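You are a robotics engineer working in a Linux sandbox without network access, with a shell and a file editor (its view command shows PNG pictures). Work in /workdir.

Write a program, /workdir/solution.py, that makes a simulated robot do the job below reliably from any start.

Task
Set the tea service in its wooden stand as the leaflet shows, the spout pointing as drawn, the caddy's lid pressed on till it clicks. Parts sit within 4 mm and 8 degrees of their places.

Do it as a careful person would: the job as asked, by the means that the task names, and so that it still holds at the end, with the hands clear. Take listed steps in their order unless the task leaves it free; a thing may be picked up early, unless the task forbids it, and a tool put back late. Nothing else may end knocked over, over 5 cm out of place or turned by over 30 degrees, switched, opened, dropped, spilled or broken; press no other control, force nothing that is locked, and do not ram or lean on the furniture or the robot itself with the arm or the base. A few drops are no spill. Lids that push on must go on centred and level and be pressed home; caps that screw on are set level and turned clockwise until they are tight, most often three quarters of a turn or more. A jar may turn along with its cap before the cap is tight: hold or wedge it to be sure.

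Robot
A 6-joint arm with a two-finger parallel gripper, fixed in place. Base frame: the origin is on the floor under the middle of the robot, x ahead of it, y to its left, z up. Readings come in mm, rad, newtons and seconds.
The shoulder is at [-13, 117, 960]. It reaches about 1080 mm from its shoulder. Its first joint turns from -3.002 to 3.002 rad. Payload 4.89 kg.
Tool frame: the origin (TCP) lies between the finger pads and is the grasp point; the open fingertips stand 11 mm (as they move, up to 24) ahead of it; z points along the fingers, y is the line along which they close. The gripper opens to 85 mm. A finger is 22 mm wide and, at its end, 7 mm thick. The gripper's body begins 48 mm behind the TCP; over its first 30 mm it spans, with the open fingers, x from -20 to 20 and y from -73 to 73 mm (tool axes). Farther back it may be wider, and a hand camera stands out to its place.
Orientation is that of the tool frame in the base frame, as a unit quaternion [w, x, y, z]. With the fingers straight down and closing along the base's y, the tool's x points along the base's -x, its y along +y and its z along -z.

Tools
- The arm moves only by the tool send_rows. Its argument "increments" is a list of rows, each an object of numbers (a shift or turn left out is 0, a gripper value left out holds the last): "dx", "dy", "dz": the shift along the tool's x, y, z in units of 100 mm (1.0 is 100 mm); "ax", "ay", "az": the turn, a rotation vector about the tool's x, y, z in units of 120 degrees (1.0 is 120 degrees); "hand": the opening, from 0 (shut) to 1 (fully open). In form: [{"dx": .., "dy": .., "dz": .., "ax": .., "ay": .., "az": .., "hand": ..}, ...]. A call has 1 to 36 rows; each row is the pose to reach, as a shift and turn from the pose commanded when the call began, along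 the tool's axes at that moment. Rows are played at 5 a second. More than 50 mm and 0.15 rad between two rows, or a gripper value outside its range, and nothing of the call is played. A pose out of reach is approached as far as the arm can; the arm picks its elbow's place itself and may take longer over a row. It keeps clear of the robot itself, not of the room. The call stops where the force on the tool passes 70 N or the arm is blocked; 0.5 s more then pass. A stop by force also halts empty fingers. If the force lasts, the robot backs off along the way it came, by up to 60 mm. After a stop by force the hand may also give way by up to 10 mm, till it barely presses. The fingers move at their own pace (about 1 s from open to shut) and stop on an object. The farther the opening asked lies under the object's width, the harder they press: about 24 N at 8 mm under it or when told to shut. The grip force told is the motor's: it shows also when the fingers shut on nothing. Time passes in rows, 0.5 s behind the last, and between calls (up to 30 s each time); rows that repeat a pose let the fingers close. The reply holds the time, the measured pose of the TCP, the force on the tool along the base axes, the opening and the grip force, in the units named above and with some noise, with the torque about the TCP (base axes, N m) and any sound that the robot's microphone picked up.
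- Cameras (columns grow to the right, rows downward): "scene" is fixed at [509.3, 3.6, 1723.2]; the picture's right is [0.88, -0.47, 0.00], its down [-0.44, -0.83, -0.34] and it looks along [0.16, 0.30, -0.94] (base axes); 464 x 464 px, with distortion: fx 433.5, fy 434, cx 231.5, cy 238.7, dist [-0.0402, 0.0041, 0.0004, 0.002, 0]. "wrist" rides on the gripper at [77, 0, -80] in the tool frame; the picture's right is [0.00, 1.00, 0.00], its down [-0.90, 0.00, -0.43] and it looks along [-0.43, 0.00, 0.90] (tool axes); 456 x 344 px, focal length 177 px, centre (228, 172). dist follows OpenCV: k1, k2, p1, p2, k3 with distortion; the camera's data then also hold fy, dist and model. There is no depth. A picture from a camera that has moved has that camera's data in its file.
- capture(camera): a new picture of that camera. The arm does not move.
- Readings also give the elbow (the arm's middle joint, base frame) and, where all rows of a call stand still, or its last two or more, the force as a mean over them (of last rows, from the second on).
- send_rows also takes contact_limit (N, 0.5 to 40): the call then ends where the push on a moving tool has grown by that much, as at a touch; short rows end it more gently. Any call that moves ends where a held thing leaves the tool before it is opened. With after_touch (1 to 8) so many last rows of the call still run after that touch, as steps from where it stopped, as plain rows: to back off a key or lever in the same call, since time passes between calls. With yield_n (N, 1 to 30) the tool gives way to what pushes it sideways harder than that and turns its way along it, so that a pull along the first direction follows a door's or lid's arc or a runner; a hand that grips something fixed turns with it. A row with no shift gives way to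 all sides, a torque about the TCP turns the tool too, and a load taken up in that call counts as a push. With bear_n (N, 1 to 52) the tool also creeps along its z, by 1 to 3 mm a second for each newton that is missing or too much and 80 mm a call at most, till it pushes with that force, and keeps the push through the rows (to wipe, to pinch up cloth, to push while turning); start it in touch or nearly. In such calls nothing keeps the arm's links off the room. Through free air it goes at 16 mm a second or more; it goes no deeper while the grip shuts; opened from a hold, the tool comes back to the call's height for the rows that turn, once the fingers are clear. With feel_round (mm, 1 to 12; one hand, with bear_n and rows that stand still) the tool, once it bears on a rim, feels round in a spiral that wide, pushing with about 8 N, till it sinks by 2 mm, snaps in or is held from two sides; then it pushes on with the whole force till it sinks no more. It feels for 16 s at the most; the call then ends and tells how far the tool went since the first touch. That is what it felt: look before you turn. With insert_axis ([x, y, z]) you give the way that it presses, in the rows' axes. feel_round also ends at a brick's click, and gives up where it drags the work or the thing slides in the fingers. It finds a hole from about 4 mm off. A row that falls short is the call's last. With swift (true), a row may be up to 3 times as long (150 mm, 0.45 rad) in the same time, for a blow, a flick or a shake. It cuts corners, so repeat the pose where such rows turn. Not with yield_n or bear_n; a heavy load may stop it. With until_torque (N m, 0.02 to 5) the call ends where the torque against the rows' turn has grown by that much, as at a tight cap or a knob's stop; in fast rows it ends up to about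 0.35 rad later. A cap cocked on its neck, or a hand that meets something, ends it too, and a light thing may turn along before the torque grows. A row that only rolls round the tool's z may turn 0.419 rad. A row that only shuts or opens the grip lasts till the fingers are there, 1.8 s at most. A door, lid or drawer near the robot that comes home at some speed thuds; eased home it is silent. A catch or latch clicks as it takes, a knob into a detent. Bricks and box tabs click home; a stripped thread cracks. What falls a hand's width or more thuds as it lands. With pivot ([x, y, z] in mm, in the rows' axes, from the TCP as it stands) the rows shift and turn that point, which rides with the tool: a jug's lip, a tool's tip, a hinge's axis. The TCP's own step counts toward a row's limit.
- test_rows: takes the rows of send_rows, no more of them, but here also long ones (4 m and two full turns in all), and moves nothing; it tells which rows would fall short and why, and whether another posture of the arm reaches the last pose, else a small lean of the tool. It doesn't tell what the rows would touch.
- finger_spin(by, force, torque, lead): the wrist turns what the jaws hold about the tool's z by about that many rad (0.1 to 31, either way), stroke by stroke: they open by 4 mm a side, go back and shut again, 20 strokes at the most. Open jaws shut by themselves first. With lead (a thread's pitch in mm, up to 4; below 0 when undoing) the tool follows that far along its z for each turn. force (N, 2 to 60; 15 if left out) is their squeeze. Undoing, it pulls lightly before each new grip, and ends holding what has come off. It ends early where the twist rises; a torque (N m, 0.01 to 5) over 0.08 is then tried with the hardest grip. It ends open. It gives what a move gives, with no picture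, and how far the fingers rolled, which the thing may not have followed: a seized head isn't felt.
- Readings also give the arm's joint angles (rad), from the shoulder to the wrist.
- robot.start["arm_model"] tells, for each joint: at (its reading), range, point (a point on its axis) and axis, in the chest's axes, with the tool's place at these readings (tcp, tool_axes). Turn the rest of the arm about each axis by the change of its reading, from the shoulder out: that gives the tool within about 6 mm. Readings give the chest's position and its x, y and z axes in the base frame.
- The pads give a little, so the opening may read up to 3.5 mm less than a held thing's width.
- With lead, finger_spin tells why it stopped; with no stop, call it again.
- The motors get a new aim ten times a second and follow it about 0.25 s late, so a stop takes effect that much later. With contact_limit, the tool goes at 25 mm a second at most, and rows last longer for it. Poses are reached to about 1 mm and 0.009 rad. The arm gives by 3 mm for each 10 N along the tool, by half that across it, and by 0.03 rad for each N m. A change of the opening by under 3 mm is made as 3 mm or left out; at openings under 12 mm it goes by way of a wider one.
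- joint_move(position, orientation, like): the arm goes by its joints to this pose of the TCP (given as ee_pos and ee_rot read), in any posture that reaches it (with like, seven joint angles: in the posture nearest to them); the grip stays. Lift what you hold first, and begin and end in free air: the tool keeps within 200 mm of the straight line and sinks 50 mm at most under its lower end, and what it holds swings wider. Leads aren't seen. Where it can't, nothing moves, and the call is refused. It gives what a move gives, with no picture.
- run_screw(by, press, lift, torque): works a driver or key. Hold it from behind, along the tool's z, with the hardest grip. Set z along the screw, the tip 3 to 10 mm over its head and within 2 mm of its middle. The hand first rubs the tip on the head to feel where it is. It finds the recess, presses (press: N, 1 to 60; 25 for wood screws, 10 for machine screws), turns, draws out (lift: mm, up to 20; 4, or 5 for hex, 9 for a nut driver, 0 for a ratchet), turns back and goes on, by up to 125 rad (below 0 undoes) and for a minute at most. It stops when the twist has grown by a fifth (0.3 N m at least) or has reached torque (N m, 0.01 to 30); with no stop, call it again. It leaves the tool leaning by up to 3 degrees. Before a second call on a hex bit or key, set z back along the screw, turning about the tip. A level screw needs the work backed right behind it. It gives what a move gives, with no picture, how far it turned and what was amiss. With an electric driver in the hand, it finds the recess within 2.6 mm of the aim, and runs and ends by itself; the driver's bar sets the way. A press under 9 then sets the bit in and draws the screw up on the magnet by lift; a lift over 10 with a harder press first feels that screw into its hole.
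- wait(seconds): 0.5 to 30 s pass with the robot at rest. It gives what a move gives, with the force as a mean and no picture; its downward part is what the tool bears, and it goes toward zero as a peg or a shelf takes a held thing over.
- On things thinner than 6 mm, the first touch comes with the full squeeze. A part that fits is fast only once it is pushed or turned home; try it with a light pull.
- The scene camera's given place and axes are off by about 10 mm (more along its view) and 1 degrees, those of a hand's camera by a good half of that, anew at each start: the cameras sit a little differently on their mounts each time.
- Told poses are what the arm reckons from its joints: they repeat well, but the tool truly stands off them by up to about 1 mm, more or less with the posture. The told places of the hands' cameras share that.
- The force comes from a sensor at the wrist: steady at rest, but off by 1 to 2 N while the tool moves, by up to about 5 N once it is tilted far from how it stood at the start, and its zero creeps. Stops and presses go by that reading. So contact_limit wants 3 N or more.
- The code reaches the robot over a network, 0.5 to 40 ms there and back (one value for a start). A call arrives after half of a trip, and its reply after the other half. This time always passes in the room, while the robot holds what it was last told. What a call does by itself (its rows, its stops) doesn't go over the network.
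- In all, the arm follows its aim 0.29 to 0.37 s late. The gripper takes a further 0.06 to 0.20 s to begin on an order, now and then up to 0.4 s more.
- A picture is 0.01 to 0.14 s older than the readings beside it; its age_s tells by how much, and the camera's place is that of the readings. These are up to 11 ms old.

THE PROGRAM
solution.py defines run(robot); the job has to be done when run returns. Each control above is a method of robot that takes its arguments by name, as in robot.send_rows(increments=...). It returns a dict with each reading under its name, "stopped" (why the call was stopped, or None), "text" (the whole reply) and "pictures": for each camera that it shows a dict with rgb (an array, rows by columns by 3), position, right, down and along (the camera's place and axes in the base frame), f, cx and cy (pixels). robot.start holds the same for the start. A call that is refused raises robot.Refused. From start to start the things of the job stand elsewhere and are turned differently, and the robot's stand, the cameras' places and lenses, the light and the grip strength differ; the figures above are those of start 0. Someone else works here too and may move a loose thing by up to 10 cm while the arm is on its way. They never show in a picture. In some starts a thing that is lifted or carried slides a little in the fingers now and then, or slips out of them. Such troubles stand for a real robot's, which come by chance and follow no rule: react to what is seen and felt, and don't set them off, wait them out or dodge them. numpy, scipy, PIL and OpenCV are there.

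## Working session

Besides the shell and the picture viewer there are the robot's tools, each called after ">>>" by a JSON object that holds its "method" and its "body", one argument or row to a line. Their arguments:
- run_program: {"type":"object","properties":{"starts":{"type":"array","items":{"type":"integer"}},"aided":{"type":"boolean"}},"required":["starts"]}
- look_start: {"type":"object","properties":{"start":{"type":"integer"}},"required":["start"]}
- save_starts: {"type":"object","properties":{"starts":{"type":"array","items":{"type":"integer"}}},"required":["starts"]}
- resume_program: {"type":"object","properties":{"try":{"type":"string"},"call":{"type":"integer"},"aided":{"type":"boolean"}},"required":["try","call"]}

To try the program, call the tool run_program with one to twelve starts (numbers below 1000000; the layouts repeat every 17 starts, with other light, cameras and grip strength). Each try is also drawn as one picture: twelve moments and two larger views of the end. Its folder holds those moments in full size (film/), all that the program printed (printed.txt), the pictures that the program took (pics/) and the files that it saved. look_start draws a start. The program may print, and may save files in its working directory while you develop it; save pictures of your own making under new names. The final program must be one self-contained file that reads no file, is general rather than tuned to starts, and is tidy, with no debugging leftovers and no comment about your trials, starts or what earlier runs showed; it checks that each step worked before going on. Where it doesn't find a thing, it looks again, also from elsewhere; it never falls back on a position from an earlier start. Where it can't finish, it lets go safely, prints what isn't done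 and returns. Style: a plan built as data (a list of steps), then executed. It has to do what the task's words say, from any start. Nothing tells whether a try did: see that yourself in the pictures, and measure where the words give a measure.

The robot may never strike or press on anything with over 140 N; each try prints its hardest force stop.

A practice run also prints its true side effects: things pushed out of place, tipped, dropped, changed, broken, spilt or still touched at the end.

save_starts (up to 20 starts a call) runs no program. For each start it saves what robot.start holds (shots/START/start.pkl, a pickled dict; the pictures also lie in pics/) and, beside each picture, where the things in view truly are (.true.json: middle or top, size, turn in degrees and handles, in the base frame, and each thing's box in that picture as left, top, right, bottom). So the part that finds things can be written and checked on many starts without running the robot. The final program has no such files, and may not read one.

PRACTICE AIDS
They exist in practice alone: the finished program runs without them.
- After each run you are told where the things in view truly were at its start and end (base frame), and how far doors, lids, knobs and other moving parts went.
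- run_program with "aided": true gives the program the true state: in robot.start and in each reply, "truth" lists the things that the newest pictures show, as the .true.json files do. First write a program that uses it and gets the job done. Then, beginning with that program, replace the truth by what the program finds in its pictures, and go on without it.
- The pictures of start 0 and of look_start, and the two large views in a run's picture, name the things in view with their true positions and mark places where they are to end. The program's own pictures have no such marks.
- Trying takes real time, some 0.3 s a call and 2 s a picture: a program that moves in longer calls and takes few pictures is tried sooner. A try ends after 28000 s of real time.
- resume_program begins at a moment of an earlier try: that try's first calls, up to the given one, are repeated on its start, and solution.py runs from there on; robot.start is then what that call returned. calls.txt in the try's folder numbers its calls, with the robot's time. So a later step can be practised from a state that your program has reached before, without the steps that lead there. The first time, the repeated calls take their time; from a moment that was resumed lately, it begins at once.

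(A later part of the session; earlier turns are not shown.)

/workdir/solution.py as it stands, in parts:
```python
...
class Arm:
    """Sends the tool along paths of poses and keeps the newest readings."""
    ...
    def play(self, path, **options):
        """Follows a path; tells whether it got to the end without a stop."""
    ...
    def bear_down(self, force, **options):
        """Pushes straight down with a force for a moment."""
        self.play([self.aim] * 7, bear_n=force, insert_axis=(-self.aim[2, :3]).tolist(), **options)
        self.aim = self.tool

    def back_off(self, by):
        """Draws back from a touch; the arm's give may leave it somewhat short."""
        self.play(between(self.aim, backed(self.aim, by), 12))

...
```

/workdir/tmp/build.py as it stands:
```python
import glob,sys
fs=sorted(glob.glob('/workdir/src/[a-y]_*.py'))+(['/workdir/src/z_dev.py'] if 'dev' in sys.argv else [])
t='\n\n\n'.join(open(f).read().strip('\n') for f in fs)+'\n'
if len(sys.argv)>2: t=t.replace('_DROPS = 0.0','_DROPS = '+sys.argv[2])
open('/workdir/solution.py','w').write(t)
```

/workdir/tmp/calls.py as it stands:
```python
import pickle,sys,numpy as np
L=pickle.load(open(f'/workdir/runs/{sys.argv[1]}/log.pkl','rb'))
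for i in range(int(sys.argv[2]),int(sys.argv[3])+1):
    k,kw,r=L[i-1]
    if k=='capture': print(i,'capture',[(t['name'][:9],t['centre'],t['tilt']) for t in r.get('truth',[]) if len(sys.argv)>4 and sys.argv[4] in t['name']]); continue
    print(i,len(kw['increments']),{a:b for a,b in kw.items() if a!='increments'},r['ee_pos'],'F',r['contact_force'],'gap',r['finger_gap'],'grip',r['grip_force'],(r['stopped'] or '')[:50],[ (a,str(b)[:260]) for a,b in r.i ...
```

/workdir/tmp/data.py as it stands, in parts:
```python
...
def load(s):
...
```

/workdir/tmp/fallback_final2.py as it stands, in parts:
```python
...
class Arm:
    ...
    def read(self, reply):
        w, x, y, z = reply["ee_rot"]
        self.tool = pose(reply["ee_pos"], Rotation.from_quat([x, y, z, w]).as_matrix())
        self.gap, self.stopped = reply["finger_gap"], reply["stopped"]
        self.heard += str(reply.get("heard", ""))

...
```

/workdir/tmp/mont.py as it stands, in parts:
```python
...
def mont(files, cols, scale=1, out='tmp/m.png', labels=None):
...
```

```bash
cd /workdir && python - <<'E'
import sys,glob,pickle,numpy as np,re
out=[]
for d in sorted(glob.glob('/workdir/runs/01*')):
    try: L=pickle.load(open(d+'/log.pkl','rb')); T=[t for k,kw,r in [l for l in L if l[0]=='capture'][-3:] for t in r.get('truth',[])]
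    except Exception: continue
    S=[t for t in T if 'stand' in t['name']]; P=[t for t in T if t['name']=='clay teapot']
    m=re.findall(r'measure teapot True.*SEAT.* yaw (-?\d+)',open(d+'/printed.txt').read())
    if S and P and m and abs(P[-1]['centre'][2]-787)<2: out.append((int((P[-1]['yaw']-S[-1]['yaw']+180)%360-180),int(m[-1])))
print(out); o=np.array(out); print((o[:,0]-o[:,1]).std(),np.abs(o[:,0]-o[:,1]).max())
E
python tmp/calls.py 020_start162 20 75 2>&1 | cut -c1-150 | head -5; sed -n 20,70p runs/020_start162/calls.txt | cut -c1-110
```

```text
[(-1, -1), (0, 1), (0, 0), (0, 0), (1, 1), (0, 0), (1, 1), (0, 0), (1, 1), (1, 1), (0, 0), (0, 1), (0, 0), (0, 0), (0, 0), (0, 0), (0, -1), (-1, -1), (2, 2), (0, 0), (-3, -3), (1, 1), (0, 0), (0, 0), (2, 3), (-3, -3), (0, 0), (0, 0), (-1, 0), (0, 0), (-1, 0), (0, 0), (0, 0), (0, 0), (1, 1), (0, 0), (0, 0), (0, 0), (1, 1)]
0.3785852066726512 1
Traceback (most recent call last):
  File "/workdir/tmp/calls.py", line 2, in <module>
    L=pickle.load(open(f'/workdir/runs/{sys.argv[1]}/log.pkl','rb'))
                  ~~~~^^^^^^^^^^^^^^^^^^^^^^^^^^^^^^^^^^^^^^^^^^^^^
FileNotFoundError: [Errno 2] No such file or directory: '/workdir/runs/020_start162/log.pkl'
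20 38.2 s capture
21 72.0 s send_rows
22 72.0 s capture
23 76.1 s send_rows
24 76.1 s capture
25 88.6 s send_rows
26 88.6 s capture
27 89.8 s send_rows
28 91.0 s send_rows
29 94.6 s send_rows
30 94.7 s capture
31 97.1 s send_rows
32 97.1 s capture
33 99.6 s send_rows
34 99.6 s capture
35 103.5 s send_rows
36 103.5 s capture
37 107.5 s send_rows
38 107.5 s capture
39 113.0 s send_rows
40 113.0 s capture
41 116.4 s send_rows
42 116.4 s capture
43 118.9 s send_rows
44 118.9 s capture
45 120.9 s send_rows
46 120.9 s capture
47 147.6 s send_rows
48 147.6 s capture
49 151.7 s send_rows
50 151.7 s capture
51 164.9 s send_rows
52 164.9 s capture
53 167.7 s send_rows
54 169.9 s send_rows
55 170.7 s send_rows
56 177.5 s send_rows
57 179.3 s send_rows
58 179.3 s capture
59 180.8 s send_rows
60 185.3 s send_rows
61 186.5 s send_rows
62 187.9 s send_rows
63 190.7 s send_rows
64 190.7 s capture
65 194.7 s send_rows
66 194.7 s capture
67 200.0 s send_rows
68 200.0 s capture
69 204.0 s send_rows
70 204.0 s capture
```

>>> {"method": "run_program", "body": {
  "starts": [204,205,206,207,208,209,210,211,212,213,216,218],
  "aided": false
}}

```text
start 204: the program ran to its end; ended at 635 s after 291 calls; force stops 0; side effects: none; picture: runs/021_start204/film.png
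truly, at the start (base frame, mm): wooden tea stand middle [805.0, 280.0, 760.0], turned -90.0 degrees; clay teapot middle [886.0, 541.0, 771.0], turned -166.0 degrees; tea pitcher middle [788.0, 21.0, 775.0], turned 151.0 degrees; tea caddy middle [897.0, 80.0, 775.0], turned -53.0 degrees; small tea cup middle [735.0, 500.0, 763.0], turned -90.0 degrees; small tea cup middle [626.0, 533.0, 763.0], turned -4.0 degrees; small tea cup middle [626.0, 431.0, 763.0], turned -60.0 degrees; small tea cup middle [608.0, 9.0, 763.0], turned -170.0 degrees; teapot lid middle [602.0, 227.0, 758.0], turned 21.0 degrees; tea strainer middle [668.0, 344.0, 758.0], turned 14.0 degrees; caddy lid middle [627.0, 113.0, 753.0], turned -172.0 degrees
truly, at the end (base frame, mm): wooden tea stand middle [805.0, 280.0, 760.0], turned -90.0 degrees; clay teapot middle [838.0, 346.0, 787.0], turned -90.0 degrees; tea pitcher middle [842.0, 244.0, 791.0], turned 168.0 degrees; tea caddy middle [842.0, 177.0, 791.0], turned -44.0 degrees; small tea cup middle [755.0, 381.0, 779.0], turned -93.0 degrees; small tea cup middle [756.0, 246.0, 779.0], turned -3.0 degrees; small tea cup middle [756.0, 314.0, 779.0], turned -89.0 degrees; small tea cup middle [755.0, 178.0, 779.0], turned -155.0 degrees; teapot lid middle [838.0, 346.0, 820.0], turned 22.0 degrees; tea strainer middle [842.0, 244.0, 817.0], turned 17.0 degrees; caddy lid middle [842.0, 177.0, 824.0], turned -144.0 degrees
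caddy: the arm was stopped on its way (stopped in row 6: the held thing left the tool; the commanded pose is now the measured one)
caddy lid: it has moved
The tea service is set.

start 205: the program ran to its end; ended at 4049 s after 1461 calls; force stops 0; side effects: none; picture: runs/021_start205/film.png
truly, at the start (base frame, mm): wooden tea stand middle [800.0, 248.0, 760.0], turned -90.0 degrees; clay teapot middle [864.0, 542.0, 771.0], turned -90.0 degrees; tea pitcher middle [783.0, 48.0, 775.0], turned -6.0 degrees; tea caddy middle [850.0, 65.0, 775.0], turned -90.0 degrees; small tea cup middle [729.0, 514.0, 763.0], turned -135.0 degrees; small tea cup middle [602.0, 500.0, 763.0], turned -74.0 degrees; small tea cup middle [655.0, 425.0, 763.0], turned -90.0 degrees; small tea cup middle [678.0, 54.0, 763.0], turned -147.0 degrees; teapot lid middle [635.0, 232.0, 758.0], turned 101.0 degrees; tea strainer middle [651.0, 338.0, 758.0], turned 149.0 degrees; caddy lid middle [668.0, 153.0, 753.0], turned -84.0 degrees
truly, at the end (base frame, mm): wooden tea stand middle [800.0, 248.0, 760.0], turned -90.0 degrees; clay teapot middle [833.0, 314.0, 787.0], turned -90.0 degrees; tea pitcher middle [838.0, 215.0, 796.0], turned -5.0 degrees; tea caddy middle [836.0, 145.0, 791.0], turned -55.0 degrees; small tea cup middle [750.0, 350.0, 779.0], turned -135.0 degrees; small tea cup middle [750.0, 214.0, 779.0], turned -73.0 degrees; small tea cup middle [750.0, 282.0, 779.0], turned -117.0 degrees; small tea cup middle [750.0, 146.0, 779.0], turned -165.0 degrees; teapot lid middle [833.0, 314.0, 820.0], turned 107.0 degrees; tea strainer middle [842.0, 220.0, 820.0], turned 126.0 degrees; caddy lid middle [836.0, 145.0, 824.0],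 turned 9.0 degrees
caddy lid: the arm was stopped on its way (out of reach)
caddy lid: it is not to be seen
pitcher: it is not to be seen
pitcher: it is not to be seen
pitcher: it is not to be seen
pitcher: it is not to be seen
caddy: it is not to be seen
caddy: it is not to be seen
caddy: it is not to be seen
caddy: it is not to be seen
pitcher: it is not to be seen
pitcher: it is not to be seen
pitcher: it is not to be seen
pitcher: it is not to be seen
caddy: it is not to be seen
caddy: it is not to be seen
caddy: it is not to be seen
caddy: it is not to be seen
Not done: pitcher, strainer, caddy, caddy lid

start 206: the program ran to its end; ended at 581 s after 260 calls; force stops 0; side effects: none; picture: runs/021_start206/film.png
truly, at the start (base frame, mm): wooden tea stand middle [777.0, 255.0, 760.0], turned -99.0 degrees; clay teapot middle [778.0, 505.0, 771.0], turned -90.0 degrees; tea pitcher middle [717.0, 55.0, 775.0], turned -100.0 degrees; tea caddy middle [809.0, 36.0, 775.0], turned 155.0 degrees; small tea cup middle [676.0, 478.0, 763.0], turned -69.0 degrees; small tea cup middle [508.0, 501.0, 756.0], turned -79.0 degrees; small tea cup middle [558.0, 424.0, 763.0], turned 93.0 degrees; small tea cup middle [636.0, 16.0, 763.0], turned 101.0 degrees; teapot lid middle [600.0, 230.0, 758.0], turned -90.0 degrees; tea strainer middle [570.0, 320.0, 758.0], turned 165.0 degrees; caddy lid middle [553.0, 145.0, 753.0], turned -120.0 degrees; tea things board middle [699.0, 275.0, 739.0], turned -90.0 degrees
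truly, at the end (base frame, mm): wooden tea stand middle [778.0, 255.0, 760.0], turned -99.0 degrees; clay teapot middle [820.0, 315.0, 787.0], turned -99.0 degrees; tea pitcher middle [808.0, 214.0, 791.0], turned -80.0 degrees; tea caddy middle [798.0, 148.0, 791.0], turned -174.0 degrees; small tea cup middle [744.0, 363.0, 779.0], turned -71.0 degrees; small tea cup middle [723.0, 229.0, 779.0], turned -177.0 degrees; small tea cup middle [733.0, 296.0, 779.0], turned 98.0 degrees; small tea cup middle [712.0, 161.0, 779.0], turned 122.0 degrees; teapot lid middle [821.0, 315.0, 820.0], turned -88.0 degrees; tea strainer middle [808.0, 214.0, 817.0], turned 169.0 degrees; caddy lid middle [798.0, 148.0, 824.0], turned -108.0 degrees; tea things board middle [699.0, 275.0, 739.0], turned -90.0 degrees
caddy: the arm was stopped on its way (stopped in row 7: the held thing left the tool; the commanded pose is now the measured one)
The tea service is set.

start 207: the program ran to its end; ended at 505 s after 229 calls; force stops 0; side effects: none; picture: runs/021_start207/film.png
truly, at the start (base frame, mm): wooden tea stand middle [755.0, 280.0, 760.0], turned -90.0 degrees; clay teapot middle [840.0, 588.0, 769.0], turned -122.0 degrees; tea pitcher middle [714.0, 92.0, 775.0], turned -90.0 degrees; tea caddy middle [795.0, 28.0, 775.0], turned 120.0 degrees; small tea cup middle [685.0, 500.0, 763.0], turned -90.0 degrees; small tea cup middle [561.0, 577.0, 763.0], turned -69.0 degrees; small tea cup middle [565.0, 434.0, 763.0], turned 151.0 degrees; small tea cup middle [564.0, 25.0, 763.0], turned 78.0 degrees; teapot lid middle [620.0, 201.0, 758.0], turned -29.0 degrees; tea strainer middle [600.0, 295.0, 758.0], turned 177.0 degrees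; caddy lid middle [538.0, 107.0, 751.0], turned -83.0 degrees; tea things board middle [700.0, 280.0, 739.0], turned -90.0 degrees
truly, at the end (base frame, mm): wooden tea stand middle [755.0, 280.0, 760.0], turned -90.0 degrees; clay teapot middle [788.0, 346.0, 787.0], turned -88.0 degrees; tea pitcher middle [792.0, 244.0, 791.0], turned -77.0 degrees; tea caddy middle [791.0, 177.0, 791.0], turned 90.0 degrees; small tea cup middle [705.0, 382.0, 779.0], turned -89.0 degrees; small tea cup middle [706.0, 246.0, 779.0], turned -71.0 degrees; small tea cup middle [705.0, 314.0, 779.0], turned 148.0 degrees; small tea cup middle [705.0, 179.0, 779.0], turned 106.0 degrees; teapot lid middle [788.0, 346.0, 820.0], turned -18.0 degrees; tea strainer middle [792.0, 244.0, 817.0], turned 167.0 degrees; caddy lid middle [791.0, 177.0, 824.0], turned -36.0 degrees; tea things board middle [700.0, 280.0, 739.0], turned -90.0 degrees
The tea service is set.

start 208: the program ran to its end; ended at 511 s after 230 calls; force stops 0; side effects: none; picture: runs/021_start208/film.png
truly, at the start (base frame, mm): wooden tea stand middle [662.0, 338.0, 760.0], turned -92.0 degrees; clay teapot middle [753.0, 643.0, 769.0], turned -33.0 degrees; tea pitcher middle [571.0, 88.0, 775.0], turned -51.0 degrees; tea caddy middle [688.0, 89.0, 775.0], turned 149.0 degrees; small tea cup middle [566.0, 546.0, 763.0], turned -97.0 degrees; small tea cup middle [494.0, 566.0, 763.0], turned 177.0 degrees; small tea cup middle [487.0, 498.0, 763.0], turned -5.0 degrees; small tea cup middle [479.0, 134.0, 763.0], turned -124.0 degrees; teapot lid middle [492.0, 303.0, 758.0], turned 27.0 degrees; tea strainer middle [509.0, 392.0, 758.0], turned -92.0 degrees;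 caddy lid middle [496.0, 211.0, 753.0], turned -125.0 degrees
truly, at the end (base frame, mm): wooden tea stand middle [662.0, 338.0, 760.0], turned -92.0 degrees; clay teapot middle [698.0, 403.0, 787.0], turned -91.0 degrees; tea pitcher middle [697.0, 301.0, 791.0], turned -40.0 degrees; tea caddy middle [696.0, 233.0, 791.0], turned -169.0 degrees; small tea cup middle [616.0, 442.0, 779.0], turned -115.0 degrees; small tea cup middle [613.0, 373.0, 779.0], turned 174.0 degrees; small tea cup middle [611.0, 306.0, 779.0], turned -9.0 degrees; small tea cup middle [610.0, 237.0, 779.0], turned -103.0 degrees; teapot lid middle [698.0, 403.0, 820.0], turned 21.0 degrees; tea strainer middle [698.0, 301.0, 817.0], turned -106.0 degrees; caddy lid middle [696.0, 233.0, 824.0], turned -106.0 degrees
The tea service is set.

start 209: the program ran to its end; ended at 588 s after 264 calls; force stops 0; side effects: none; picture: runs/021_start209/film.png
truly, at the start (base frame, mm): wooden tea stand middle [818.0, 70.0, 760.0], turned -88.0 degrees; clay teapot middle [858.0, 320.0, 771.0], turned -167.0 degrees; tea pitcher middle [602.0, -188.0, 772.0], turned 173.0 degrees; tea caddy middle [868.0, -162.0, 775.0], turned 39.0 degrees; small tea cup middle [564.0, 228.0, 756.0], turned -84.0 degrees; small tea cup middle [616.0, 333.0, 763.0], turned -124.0 degrees; small tea cup middle [742.0, 316.0, 763.0], turned -163.0 degrees; small tea cup middle [753.0, -127.0, 763.0], turned 23.0 degrees; teapot lid middle [665.0, 20.0, 758.0], turned -88.0 degrees; tea strainer middle [683.0, 102.0, 758.0], turned -70.0 degrees; caddy lid middle [635.0, -53.0, 753.0], turned 89.0 degrees
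truly, at the end (base frame, mm): wooden tea stand middle [818.0, 70.0, 760.0], turned -88.0 degrees; clay teapot middle [849.0, 137.0, 787.0], turned -88.0 degrees; tea pitcher middle [856.0, 35.0, 791.0], turned 156.0 degrees; tea caddy middle [858.0, -31.0, 791.0], turned 8.0 degrees; small tea cup middle [770.0, 35.0, 779.0], turned 161.0 degrees; small tea cup middle [767.0, 102.0, 779.0], turned -122.0 degrees; small tea cup middle [765.0, 170.0, 779.0], turned 156.0 degrees; small tea cup middle [771.0, -34.0, 779.0], turned 56.0 degrees; teapot lid middle [849.0, 136.0, 820.0], turned -77.0 degrees; tea strainer middle [856.0, 35.0, 817.0], turned -71.0 degrees; caddy lid middle [858.0, -31.0, 824.0], turned 73.0 degrees
cup 1: the arm was stopped on its way (stopped in row 9: the held thing left the tool; the commanded pose is now the measured one)
The tea service is set.

start 210: the program ran to its end; ended at 507 s after 230 calls; force stops 0; side effects: none; picture: runs/021_start210/film.png
truly, at the start (base frame, mm): wooden tea stand middle [757.0, 324.0, 760.0], turned -86.0 degrees; clay teapot middle [835.0, 565.0, 771.0], turned -84.0 degrees; tea pitcher middle [733.0, 115.0, 775.0], turned 106.0 degrees; tea caddy middle [851.0, 135.0, 775.0], turned -171.0 degrees; small tea cup middle [673.0, 539.0, 763.0], turned -86.0 degrees; small tea cup middle [583.0, 572.0, 763.0], turned -124.0 degrees; small tea cup middle [568.0, 433.0, 763.0], turned 5.0 degrees; small tea cup middle [599.0, 44.0, 763.0], turned -9.0 degrees; teapot lid middle [629.0, 226.0, 758.0], turned -97.0 degrees; tea strainer middle [548.0, 349.0, 758.0], turned 110.0 degrees; caddy lid middle [633.0, 150.0, 753.0], turned -174.0 degrees
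truly, at the end (base frame, mm): wooden tea stand middle [757.0, 324.0, 760.0], turned -86.0 degrees; clay teapot middle [787.0, 392.0, 787.0], turned -86.0 degrees; tea pitcher middle [796.0, 290.0, 791.0], turned 129.0 degrees; tea caddy middle [800.0, 223.0, 791.0], turned -133.0 degrees; small tea cup middle [701.0, 422.0, 779.0], turned -94.0 degrees; small tea cup middle [705.0, 354.0, 779.0], turned -122.0 degrees; small tea cup middle [710.0, 287.0, 779.0], turned 8.0 degrees; small tea cup middle [714.0, 219.0, 779.0], turned 7.0 degrees; teapot lid middle [787.0, 392.0, 820.0], turned -97.0 degrees; tea strainer middle [795.0, 289.0, 817.0], turned 104.0 degrees; caddy lid middle [800.0, 223.0, 824.0], turned -150.0 degrees
The tea service is set.

start 211: the program ran to its end; ended at 595 s after 257 calls; force stops 0; side effects: none; picture: runs/021_start211/film.png
truly, at the start (base frame, mm): wooden tea stand middle [776.0, 287.0, 760.0], turned -89.0 degrees; clay teapot middle [841.0, 521.0, 771.0], turned -109.0 degrees; tea pitcher middle [590.0, -9.0, 775.0], turned -108.0 degrees; tea caddy middle [816.0, 51.0, 775.0], turned -156.0 degrees; small tea cup middle [677.0, 523.0, 763.0], turned -162.0 degrees; small tea cup middle [545.0, 538.0, 759.0], turned 38.0 degrees; small tea cup middle [577.0, 447.0, 763.0], turned 90.0 degrees; small tea cup middle [581.0, 75.0, 763.0], turned 71.0 degrees; teapot lid middle [555.0, 247.0, 755.0], turned 83.0 degrees; tea strainer middle [628.0, 357.0, 758.0], turned -80.0 degrees; caddy lid middle [717.0, 22.0, 753.0], turned -89.0 degrees; tea things board middle [721.0, 286.0, 739.0], turned -89.0 degrees
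truly, at the end (base frame, mm): wooden tea stand middle [776.0, 287.0, 760.0], turned -89.0 degrees; clay teapot middle [809.0, 354.0, 787.0], turned -89.0 degrees; tea pitcher middle [813.0, 252.0, 791.0], turned -109.0 degrees; tea caddy middle [815.0, 185.0, 791.0], turned 175.0 degrees; small tea cup middle [724.0, 388.0, 779.0], turned -175.0 degrees; small tea cup middle [727.0, 252.0, 779.0], turned 36.0 degrees; small tea cup middle [724.0, 320.0, 779.0], turned 60.0 degrees; small tea cup middle [729.0, 185.0, 779.0], turned 86.0 degrees; teapot lid middle [808.0, 354.0, 820.0], turned 81.0 degrees; tea strainer middle [812.0, 252.0, 817.0], turned -90.0 degrees; caddy lid middle [815.0, 185.0, 824.0], turned -100.0 degrees; tea things board middle [721.0, 286.0, 739.0], turned -89.0 degrees
teapot: it has moved
The tea service is set.

start 212: the program ran to its end; ended at 507 s after 231 calls; force stops 0; side effects: none; picture: runs/021_start212/film.png
truly, at the start (base frame, mm): wooden tea stand middle [759.0, 307.0, 760.0], turned -96.0 degrees; clay teapot middle [826.0, 592.0, 771.0], turned -58.0 degrees; tea pitcher middle [705.0, 105.0, 775.0], turned -90.0 degrees; tea caddy middle [793.0, 95.0, 775.0], turned 147.0 degrees; small tea cup middle [607.0, 564.0, 763.0], turned -102.0 degrees; small tea cup middle [551.0, 645.0, 759.0], turned 4.0 degrees; small tea cup middle [717.0, 525.0, 763.0], turned -98.0 degrees; small tea cup middle [633.0, 66.0, 763.0], turned -26.0 degrees; teapot lid middle [551.0, 76.0, 758.0], turned 125.0 degrees; tea strainer middle [578.0, 396.0, 758.0], turned -137.0 degrees; caddy lid middle [573.0, 177.0, 753.0], turned -137.0 degrees; tea things board middle [700.0, 330.0, 739.0], turned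 -90.0 degrees
truly, at the end (base frame, mm): wooden tea stand middle [759.0, 307.0, 760.0], turned -96.0 degrees; clay teapot middle [800.0, 369.0, 787.0], turned -96.0 degrees; tea pitcher middle [791.0, 267.0, 791.0], turned -71.0 degrees; tea caddy middle [784.0, 201.0, 791.0], turned -173.0 degrees; small tea cup middle [712.0, 347.0, 779.0], turned -106.0 degrees; small tea cup middle [706.0, 279.0, 779.0], turned -31.0 degrees; small tea cup middle [721.0, 414.0, 779.0], turned -104.0 degrees; small tea cup middle [698.0, 211.0, 779.0], turned -17.0 degrees; teapot lid middle [800.0, 369.0, 820.0], turned 136.0 degrees; tea strainer middle [791.0, 267.0, 817.0], turned -141.0 degrees; caddy lid middle [784.0, 201.0, 824.0], turned -122.0 degrees; tea things board middle [700.0, 330.0, 739.0], turned -90.0 degrees
The tea service is set.

start 213: the program ran to its end; ended at 540 s after 232 calls; force stops 0; side effects: none; picture: runs/021_start213/film.png
truly, at the start (base frame, mm): wooden tea stand middle [799.0, 212.0, 760.0], turned 87.0 degrees; clay teapot middle [780.0, 459.0, 771.0], turned -90.0 degrees; tea pitcher middle [621.0, 64.0, 775.0], turned -168.0 degrees; tea caddy middle [779.0, -14.0, 775.0], turned 88.0 degrees; small tea cup middle [854.0, 525.0, 763.0], turned -171.0 degrees; small tea cup middle [509.0, 471.0, 756.0], turned -92.0 degrees; small tea cup middle [618.0, 348.0, 763.0], turned -90.0 degrees; small tea cup middle [629.0, -34.0, 763.0], turned -50.0 degrees; teapot lid middle [551.0, 156.0, 758.0], turned 122.0 degrees; tea strainer middle [600.0, 280.0, 758.0], turned -90.0 degrees; caddy lid middle [666.0, 157.0, 753.0], turned 83.0 degrees; tea things board middle [700.0, 230.0, 739.0], turned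 -90.0 degrees
truly, at the end (base frame, mm): wooden tea stand middle [799.0, 212.0, 760.0], turned 87.0 degrees; clay teapot middle [763.0, 147.0, 787.0], turned 83.0 degrees; tea pitcher middle [766.0, 250.0, 791.0], turned -158.0 degrees; tea caddy middle [770.0, 317.0, 791.0], turned 126.0 degrees; small tea cup middle [855.0, 311.0, 779.0], turned -173.0 degrees; small tea cup middle [848.0, 175.0, 779.0], turned 174.0 degrees; small tea cup middle [851.0, 243.0, 779.0], turned -94.0 degrees; small tea cup middle [843.0, 107.0, 779.0], turned -40.0 degrees; teapot lid middle [763.0, 147.0, 820.0], turned 115.0 degrees; tea strainer middle [766.0, 250.0, 817.0], turned -97.0 degrees; caddy lid middle [770.0, 317.0, 824.0], turned 111.0 degrees; tea things board middle [700.0, 230.0, 739.0], turned -90.0 degrees
The tea service is set.

start 216: the program ran to its end; ended at 580 s after 258 calls; force stops 0; side effects: none; picture: runs/021_start216/film.png
truly, at the start (base frame, mm): wooden tea stand middle [755.0, 330.0, 760.0], turned -90.0 degrees; clay teapot middle [843.0, 610.0, 771.0], turned -118.0 degrees; tea pitcher middle [699.0, 74.0, 775.0], turned -110.0 degrees; tea caddy middle [845.0, 94.0, 775.0], turned 40.0 degrees; small tea cup middle [741.0, 541.0, 763.0], turned 106.0 degrees; small tea cup middle [509.0, 609.0, 756.0], turned 100.0 degrees; small tea cup middle [571.0, 513.0, 763.0], turned 58.0 degrees; small tea cup middle [556.0, 72.0, 763.0], turned -91.0 degrees; teapot lid middle [600.0, 285.0, 758.0], turned -90.0 degrees; tea strainer middle [590.0, 367.0, 758.0], turned -9.0 degrees; caddy lid middle [565.0, 207.0, 753.0], turned 28.0 degrees; tea things board middle [700.0, 330.0, 739.0], turned -90.0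 degrees
truly, at the end (base frame, mm): wooden tea stand middle [755.0, 330.0, 760.0], turned -90.0 degrees; clay teapot middle [789.0, 398.0, 787.0], turned -90.0 degrees; tea pitcher middle [792.0, 295.0, 791.0], turned -98.0 degrees; tea caddy middle [792.0, 227.0, 791.0], turned 78.0 degrees; small tea cup middle [705.0, 432.0, 779.0], turned 106.0 degrees; small tea cup middle [704.0, 296.0, 779.0], turned 19.0 degrees; small tea cup middle [705.0, 363.0, 779.0], turned 55.0 degrees; small tea cup middle [705.0, 228.0, 779.0], turned -73.0 degrees; teapot lid middle [789.0, 397.0, 820.0], turned -94.0 degrees; tea strainer middle [792.0, 294.0, 817.0], turned -6.0 degrees; caddy lid middle [792.0, 227.0, 824.0], turned 52.0 degrees; tea things board middle [700.0, 330.0, 739.0], turned -90.0 degrees
cup 4: it has moved
The tea service is set.

start 218: the program ran to its end; ended at 2790 s after 1177 calls; force stops 0; side effects: none; picture: runs/021_start218/film.png
truly, at the start (base frame, mm): wooden tea stand middle [705.0, 330.0, 760.0], turned -90.0 degrees; clay teapot middle [796.0, 642.0, 768.0], turned -36.0 degrees; tea pitcher middle [481.0, 135.0, 772.0], turned 50.0 degrees; tea caddy middle [733.0, 74.0, 775.0], turned -89.0 degrees; small tea cup middle [458.0, 594.0, 756.0], turned 111.0 degrees; small tea cup middle [574.0, 568.0, 763.0], turned -173.0 degrees; small tea cup middle [521.0, 488.0, 763.0], turned -160.0 degrees; small tea cup middle [584.0, 82.0, 763.0], turned 46.0 degrees; teapot lid middle [483.0, 272.0, 755.0], turned -70.0 degrees; tea strainer middle [570.0, 380.0, 758.0], turned 108.0 degrees; caddy lid middle [575.0, 163.0, 753.0], turned 26.0 degrees; tea things board middle [650.0, 330.0, 739.0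], turned -90.0 degrees
truly, at the end (base frame, mm): wooden tea stand middle [705.0, 330.0, 760.0], turned -90.0 degrees; clay teapot middle [738.0, 396.0, 787.0], turned -89.0 degrees; tea caddy middle [742.0, 226.0, 791.0], turned -81.0 degrees; small tea cup middle [656.0, 296.0, 779.0], turned 50.0 degrees; small tea cup middle [655.0, 432.0, 779.0], turned 172.0 degrees; small tea cup middle [655.0, 363.0, 779.0], turned -160.0 degrees; small tea cup middle [655.0, 228.0, 779.0], turned 60.0 degrees; teapot lid middle [738.0, 396.0, 820.0], turned -68.0 degrees; tea strainer middle [570.0, 380.0, 758.0], turned 109.0 degrees; caddy lid middle [742.0, 226.0, 824.0], turned 34.0 degrees; tea things board middle [650.0, 330.0, 739.0], turned -90.0 degrees
pitcher: the arm was stopped on its way (stopped in row 8: the held thing left the tool; the commanded pose is now the measured one)
pitcher: it is not to be seen
pitcher: it is not to be seen
pitcher: it is not to be seen
pitcher: it is not to be seen
pitcher: it is not to be seen
pitcher: it is not to be seen
pitcher: it is not to be seen
pitcher: it is not to be seen
pitcher: it is not to be seen
pitcher: it is not to be seen
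pitcher: it is not to be seen
pitcher: it is not to be seen
Not done: pitcher, strainer
```

View /workdir/runs/021_start205/film.png

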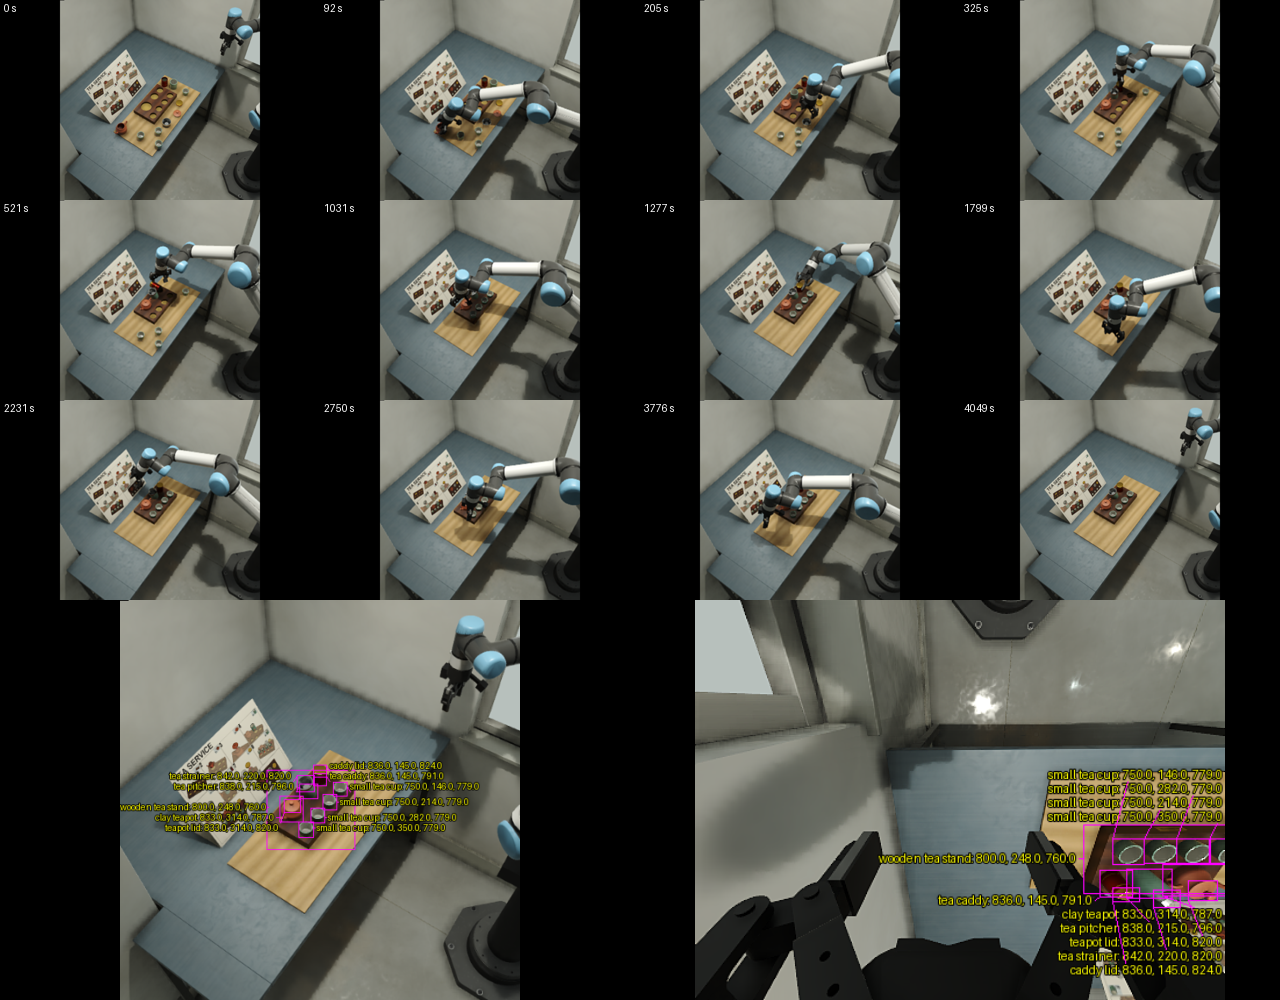

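View /workdir/runs/021_start218/film.png

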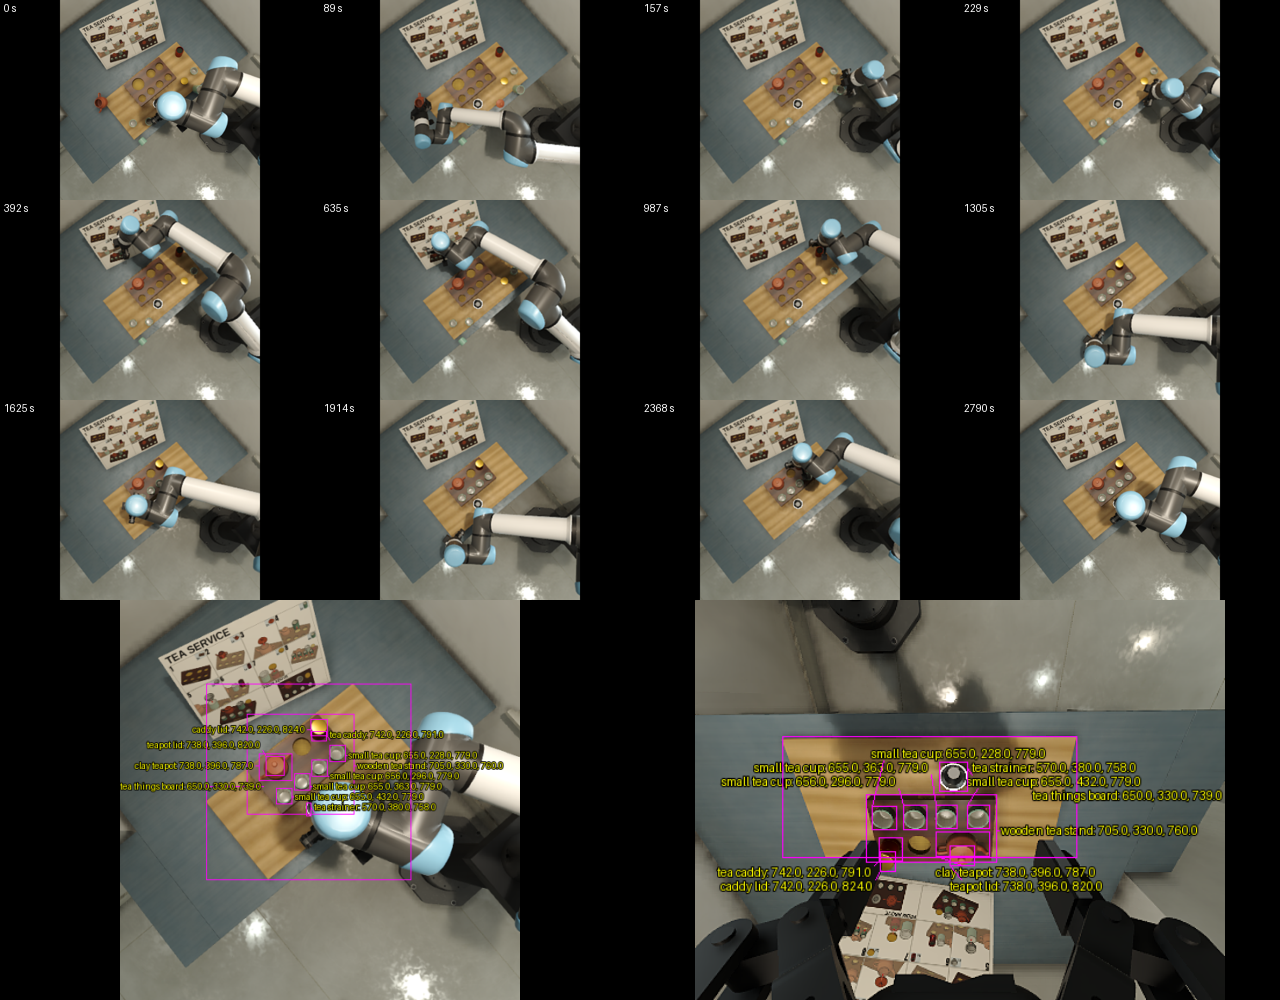

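```bash
cd /workdir
ls runs/021_start205 runs/021_start205/film runs/021_start218/film; ls runs/021_start205/pics | wc -l; ls runs/021_start205/pics | head -6; ls runs/021_start218/pics | wc -l; cmp solution.py tmp/fallback_final2.py && echo same
```

```text
runs/021_start205:
calls.txt
film
film.png
pics
printed.txt
solution.py

runs/021_start205/film:
00_0s.png
01_92s.png
02_205s.png
03_325s.png
04_521s.png
05_1031s.png
06_1277s.png
07_1799s.png
08_2231s.png
09_2750s.png
10_3776s.png
11_4049s.png

runs/021_start218/film:
00_0s.png
01_89s.png
02_157s.png
03_229s.png
04_392s.png
05_635s.png
06_987s.png
07_1305s.png
08_1625s.png
09_1914s.png
10_2368s.png
11_2790s.png
1330
000_scene.json
000_scene.png
000_wrist.json
000_wrist.png
002_wrist.json
002_wrist.png
1082
same
```

```bash
cd /workdir && awk '$2>285 && $2<720' runs/021_start205/calls.txt | awk '{printf "%s:%d%s ", $1,$2,substr($4,1,1)}'; echo; echo; awk '$2>150 && $2<215' runs/021_start218/calls.txt | awk '{printf "%s:%d%s ", $1,$2,substr($4,1,1)}'; echo; cat tmp/mont.py; cat runs/021_start205/pics/002_wrist.json; head -3 runs/021_start205/calls.txt
```

```text
120:291s 121:291c 122:294s 123:296s 124:297s 125:302s 126:302c 127:303s 128:306s 129:307s 130:308c 131:309s 132:311s 133:318s 134:319s 135:321s 136:321c 137:324s 138:324c 139:325s 140:326s 141:327s 142:327c 143:332s 144:332c 145:336s 146:336c 147:339s 148:339c 149:343s 150:343c 151:346s 152:346c 153:347s 154:349s 155:351s 156:351c 157:352s 158:354s 159:372s 160:373s 161:375s 162:375c 163:376s 164:378s 165:395s 166:396s 167:398s 168:400s 169:402s 170:402c 171:407s 172:407c 173:412s 174:412c 175:416s 176:416c 177:419s 178:419c 179:421s 180:421c 181:432s 182:433c 183:435s 184:435c 185:439s 186:439c 187:441s 188:441c 189:445s 190:445c 191:447s 192:448c 193:451s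 194:451c 195:454s 196:454c 197:466s 198:466c 199:469s 200:469c 201:474s 202:474c 203:477s 204:477c 205:488s 206:489s 207:492s 208:492c 209:494s 210:494c 211:497s 212:497c 213:501s 214:501c 215:505s 216:505c 217:509s 218:509c 219:513s 220:513c 221:517s 222:517c 223:521s 224:521c 225:526s 226:526c 227:530s 228:530c 229:532s 230:532c 231:535s 232:535c 233:556s 234:556c 235:561s 236:561c 237:568s 238:568c 239:571s 240:573s 241:574s 242:578s 243:578c 244:579s 245:584s 246:585s 247:587s 248:589s 249:589c 250:594s 251:594c 252:597s 253:597c 254:602s 255:602c 256:607s 257:607c 258:610s 259:612s 260:613s 261:617s 262:617c 263:618s 264:623s 265:624s 266:626s 267:628s 268:628c 269:632s 270:632c 271:636s 272:636c 273:640s 274:640c 275:646s 276:646c 277:649s 278:651s 279:652s 280:658s 281:658c 282:659s 283:664s 284:665s 285:667s 286:669s 287:670c 288:674s 289:674c 290:678s 291:678c 292:682s 293:682c 294:688s 295:688c 296:692s 297:694s 298:695s 299:698s 300:698c 301:700s 302:704s 303:706s 304:707s 305:709s 306:709c 307:713s 308:713c 309:718s 310:718c 

57:152s 58:152c 59:156s 60:156c 61:160s 62:160c 63:166s 64:166c 65:169s 66:171s 67:172s 68:175s 69:176s 70:177s 71:179s 72:181s 73:184s 74:184c 75:187s 76:187c 77:189s 78:189c 79:193s 80:193c 81:196s 82:196c 83:199s 84:199c 85:201s 86:201c 
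import cv2, numpy as np, sys
def mont(files, cols, scale=1, out='tmp/m.png', labels=None):
    ims=[cv2.imread(f) if isinstance(f,str) else f for f in files]
    ims=[cv2.resize(i,None,fx=scale,fy=scale,interpolation=cv2.INTER_CUBIC) for i in ims]
    h=max(i.shape[0] for i in ims); w=max(i.shape[1] for i in ims)
    rows=(len(ims)+cols-1)//cols
    M=np.zeros((rows*h,cols*w,3),np.uint8)
    for k,i in enumerate(ims):
        i=i.copy()
        if labels: cv2.putText(i,str(labels[k]),(5,20),0,0.6,(0,0,255),2)
        M[k//cols*h:k//cols*h+i.shape[0],k%cols*w:k%cols*w+i.shape[1]]=i
    cv2.imwrite(out,M)
{"position": [490.7, 237.6, 1200.3], "right": [-0.0023, 1.0, -0.0016], "down": [0.9031, 0.0028, 0.4296], "along": [0.4296, -0.0004, -0.9031], "f": 177.3, "cx": 228.0, "cy": 172.0, "age_s": 0.107}1 3.1 s send_rows
2 3.1 s capture
3 6.7 s send_rows
```

```bash
cd /workdir && cat > tmp/pm.py <<'E'
# python tmp/pm.py run cols scale x0 y0 x1 y1 n n n ...
import sys,cv2; sys.path.insert(0,'/workdir/tmp')
from mont import mont
d,c,s,x0,y0,x1,y1,*N=sys.argv[1:]
mont([cv2.imread('/workdir/runs/%s/pics/%03d_wrist.png'%(d,int(n)))[int(y0):int(y1),int(x0):int(x1)] for n in N],int(c),float(s),out='/workdir/tmp/m.png',labels=N)
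E
python tmp/pm.py 021_start205 5 1.1 118 60 338 280 126 130 136 138 142 144 150 152 156 162 170 172 176 178 180
```

```text
[ WARN:0@0.008] global loadsave.cpp:275 findDecoder imread_('/workdir/runs/021_start205/pics/126_wrist.png'): can't open/read file: check file path/integrity
Traceback (most recent call last):
  File "/workdir/tmp/pm.py", line 5, in <module>
    mont([cv2.imread('/workdir/runs/%s/pics/%03d_wrist.png'%(d,int(n)))[int(y0):int(y1),int(x0):int(x1)] for n in N],int(c),float(s),out='/workdir/tmp/m.png',labels=N)
          ~~~~~~~~~~~~~~~~~~~~~~~~~~~~~~~~~~~~~~~~~~~~~~~~~~~~~~~~~~~~~^^^^^^^^^^^^^^^^^^^^^^^^^^^^^^^^^
TypeError: 'NoneType' object is not subscriptable
```

View /workdir/tmp/m.png

```text
The path /workdir/tmp/m.png does not exist. Please provide a valid path.
```

```bash
cd /workdir && ls runs/021_start205/pics/*wrist.png | sed 's/.*\///; s/_wrist.png//' | sort -n | sed -n '1,12p;36,62p' | tr '\n' ' '; echo; grep -c capture runs/021_start205/calls.txt; grep capture runs/021_start205/calls.txt | awk '{print $1}' | sed -n '1,12p;36,62p' | tr '\n' ' '
```

```text
000 002 005 008 010 013 015 018 020 023 025 028 121 123 125 131 138 140 142 144 147 152 157 163 165 170 172 174 176 179 181 185 192 201 203 205 207 210 212 
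663
2 4 6 8 10 12 14 16 18 20 22 24 100 102 107 113 115 117 119 121 126 130 136 138 142 144 146 148 150 152 156 162 170 172 174 176 178 180 182 
```

```bash
cd /workdir && cat > tmp/pm.py <<'E'
# python tmp/pm.py run cols scale x0 y0 x1 y1 call call ...   (call numbers as in calls.txt)
import sys,cv2,glob,os; sys.path.insert(0,'/workdir/tmp')
from mont import mont
def files(d):
    F=sorted(glob.glob('/workdir/runs/%s/pics/*_wrist.png'%d),key=lambda f:int(os.path.basename(f).split('_')[0]))[1:]
    C=[int(l.split()[0]) for l in open('/workdir/runs/%s/calls.txt'%d) if 'capture' in l]
    return dict(zip(C,F))
if __name__=='__main__':
    d,c,s,x0,y0,x1,y1,*N=sys.argv[1:]; F=files(d)
    mont([cv2.imread(F[int(n)])[int(y0):int(y1),int(x0):int(x1)] for n in N],int(c),float(s),out='/workdir/tmp/m.png',labels=N)
E
python tmp/pm.py 021_start205 5 1.1 118 60 338 280 126 130 136 138 142 144 150 152 156 162 170 172 176 178 180
```

```text
(no output)
```

View /workdir/tmp/m.png

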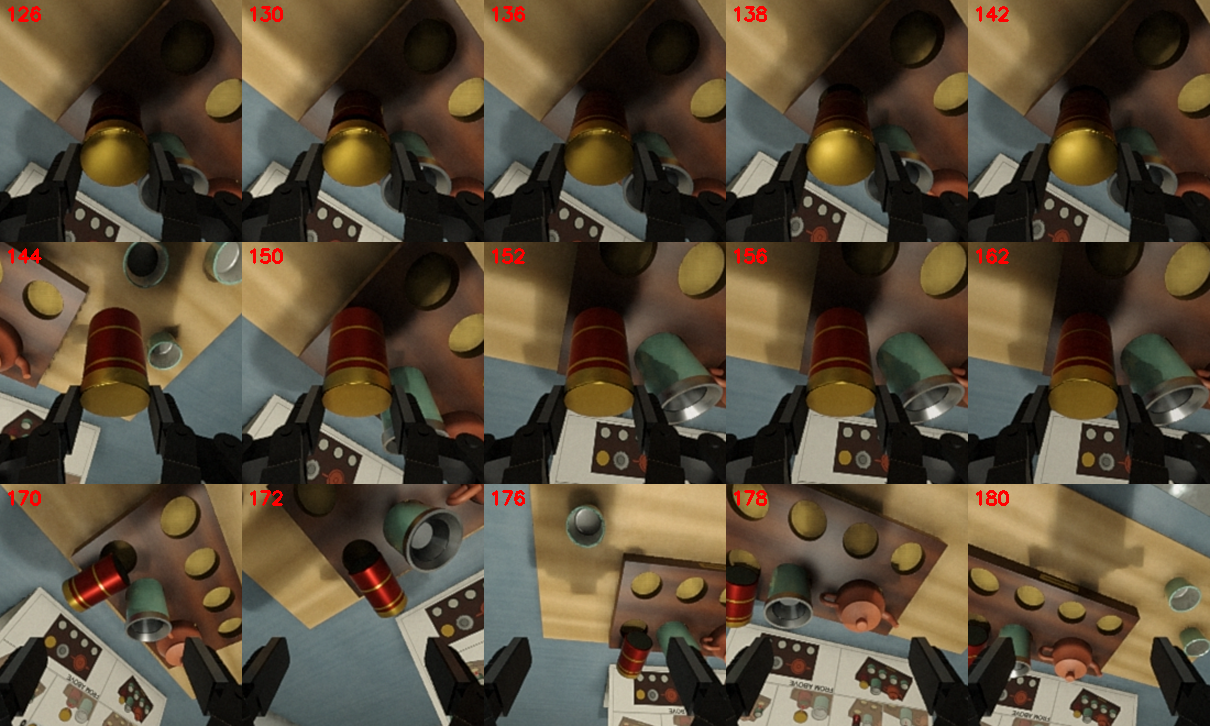

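```bash
cd /workdir && python tmp/pm.py 021_start218 3 0.9 0 0 456 344 62 64 74 76 78 80 && python - <<'E'
import sys,json; sys.path.insert(0,'tmp')
from pm import files
import numpy as np
np.set_printoptions(precision=1,suppress=True)
for d,N in (('021_start205',[113,119,121,126,130,136,138,142]),('021_start218',[64,74])):
    F=files(d)
    for n in N:
        j=json.load(open(F[n].replace('.png','.json'))); r,dn,a=(np.array(j[k]) for k in('right','down','along'))
        x=-0.903*dn-0.4296*a; z=-0.4296*dn+0.903*a
        print(d,n,np.array(j['position'])-77*x+80*z,'z',z.round(2).tolist())
E
```

```text
021_start205 113 [830.9 148.5 901.1] z [0.15, -0.1, -0.98]
021_start205 119 [661.3 157.2 873.3] z [0.15, -0.09, -0.98]
021_start205 121 [667.4 153.6 828.2] z [0.0, 0.0, -1.0]
021_start205 126 [835.3 145.7 865.3] z [-0.0, 0.0, -1.0]
021_start205 130 [836.3 145.8 865.2] z [-0.0, 0.0, -1.0]
021_start205 136 [836.2 145.9 865.2] z [-0.0, 0.0, -1.0]
021_start205 138 [835.6 145.1 868.4] z [0.05, 0.05, -1.0]
021_start205 142 [835.6 144.9 863.7] z [0.06, 0.05, -1.0]
021_start218 64 [468.1 138.4 852.5] z [0.14, -0.05, -0.99]
021_start218 74 [621.5 476.  931. ] z [0.13, 0.11, -0.98]
```

View /workdir/tmp/m.png

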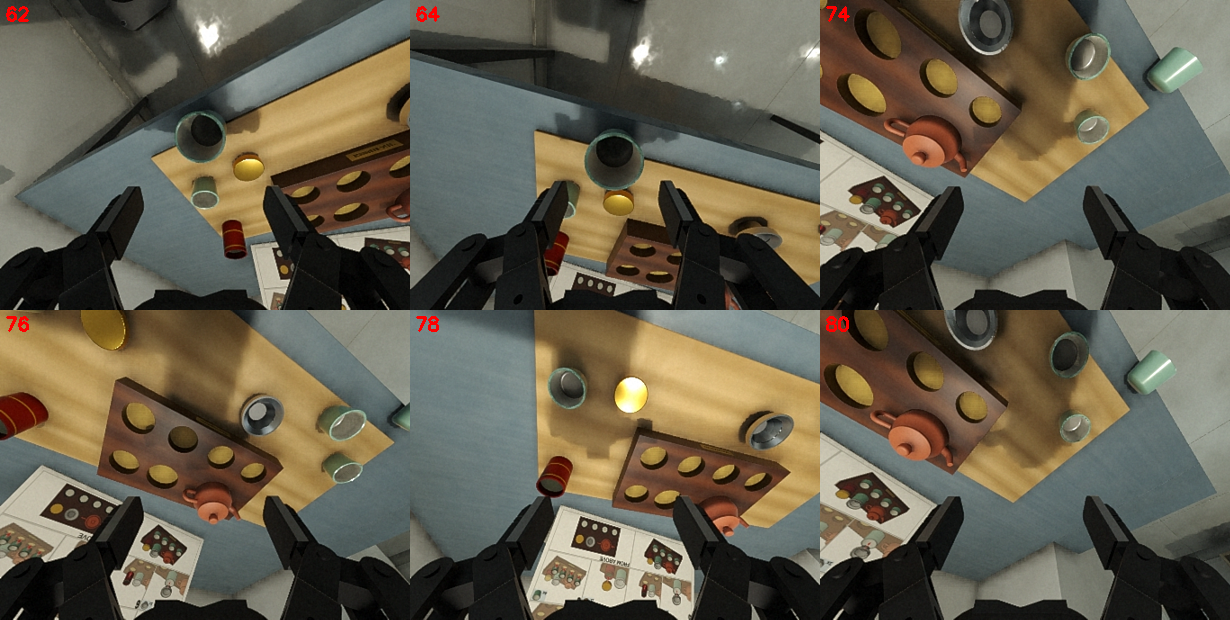

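```bash
cd /workdir && python tmp/build.py && cat >> solution.py <<'E'


def run(robot):
    arm = Arm(robot)
    class R:
        Refused = robot.Refused
        def send_rows(s, **k):
            r = robot.send_rows(**k)
            print({a: b for a, b in k.items() if a not in ('increments', 'insert_axis')}, r['ee_pos'], r['contact_force'], r['finger_gap'], r['stopped'], r.get('heard'), '|', [l for l in r['text'].splitlines() if 'feel' in l or 'sank' in l or 'touch' in l][:2])
            return r
    arm.robot = R(); arm.opening = 0
    s = robot.start; print(s['ee_pos'], s['contact_force'], s['stopped'])
    arm.bear_down(10, feel_round=5)
    arm.play([arm.aim] * 2)
    arm.back_off(3)
    arm.play([arm.aim] * 2)
E
```

```text
(no output)
```

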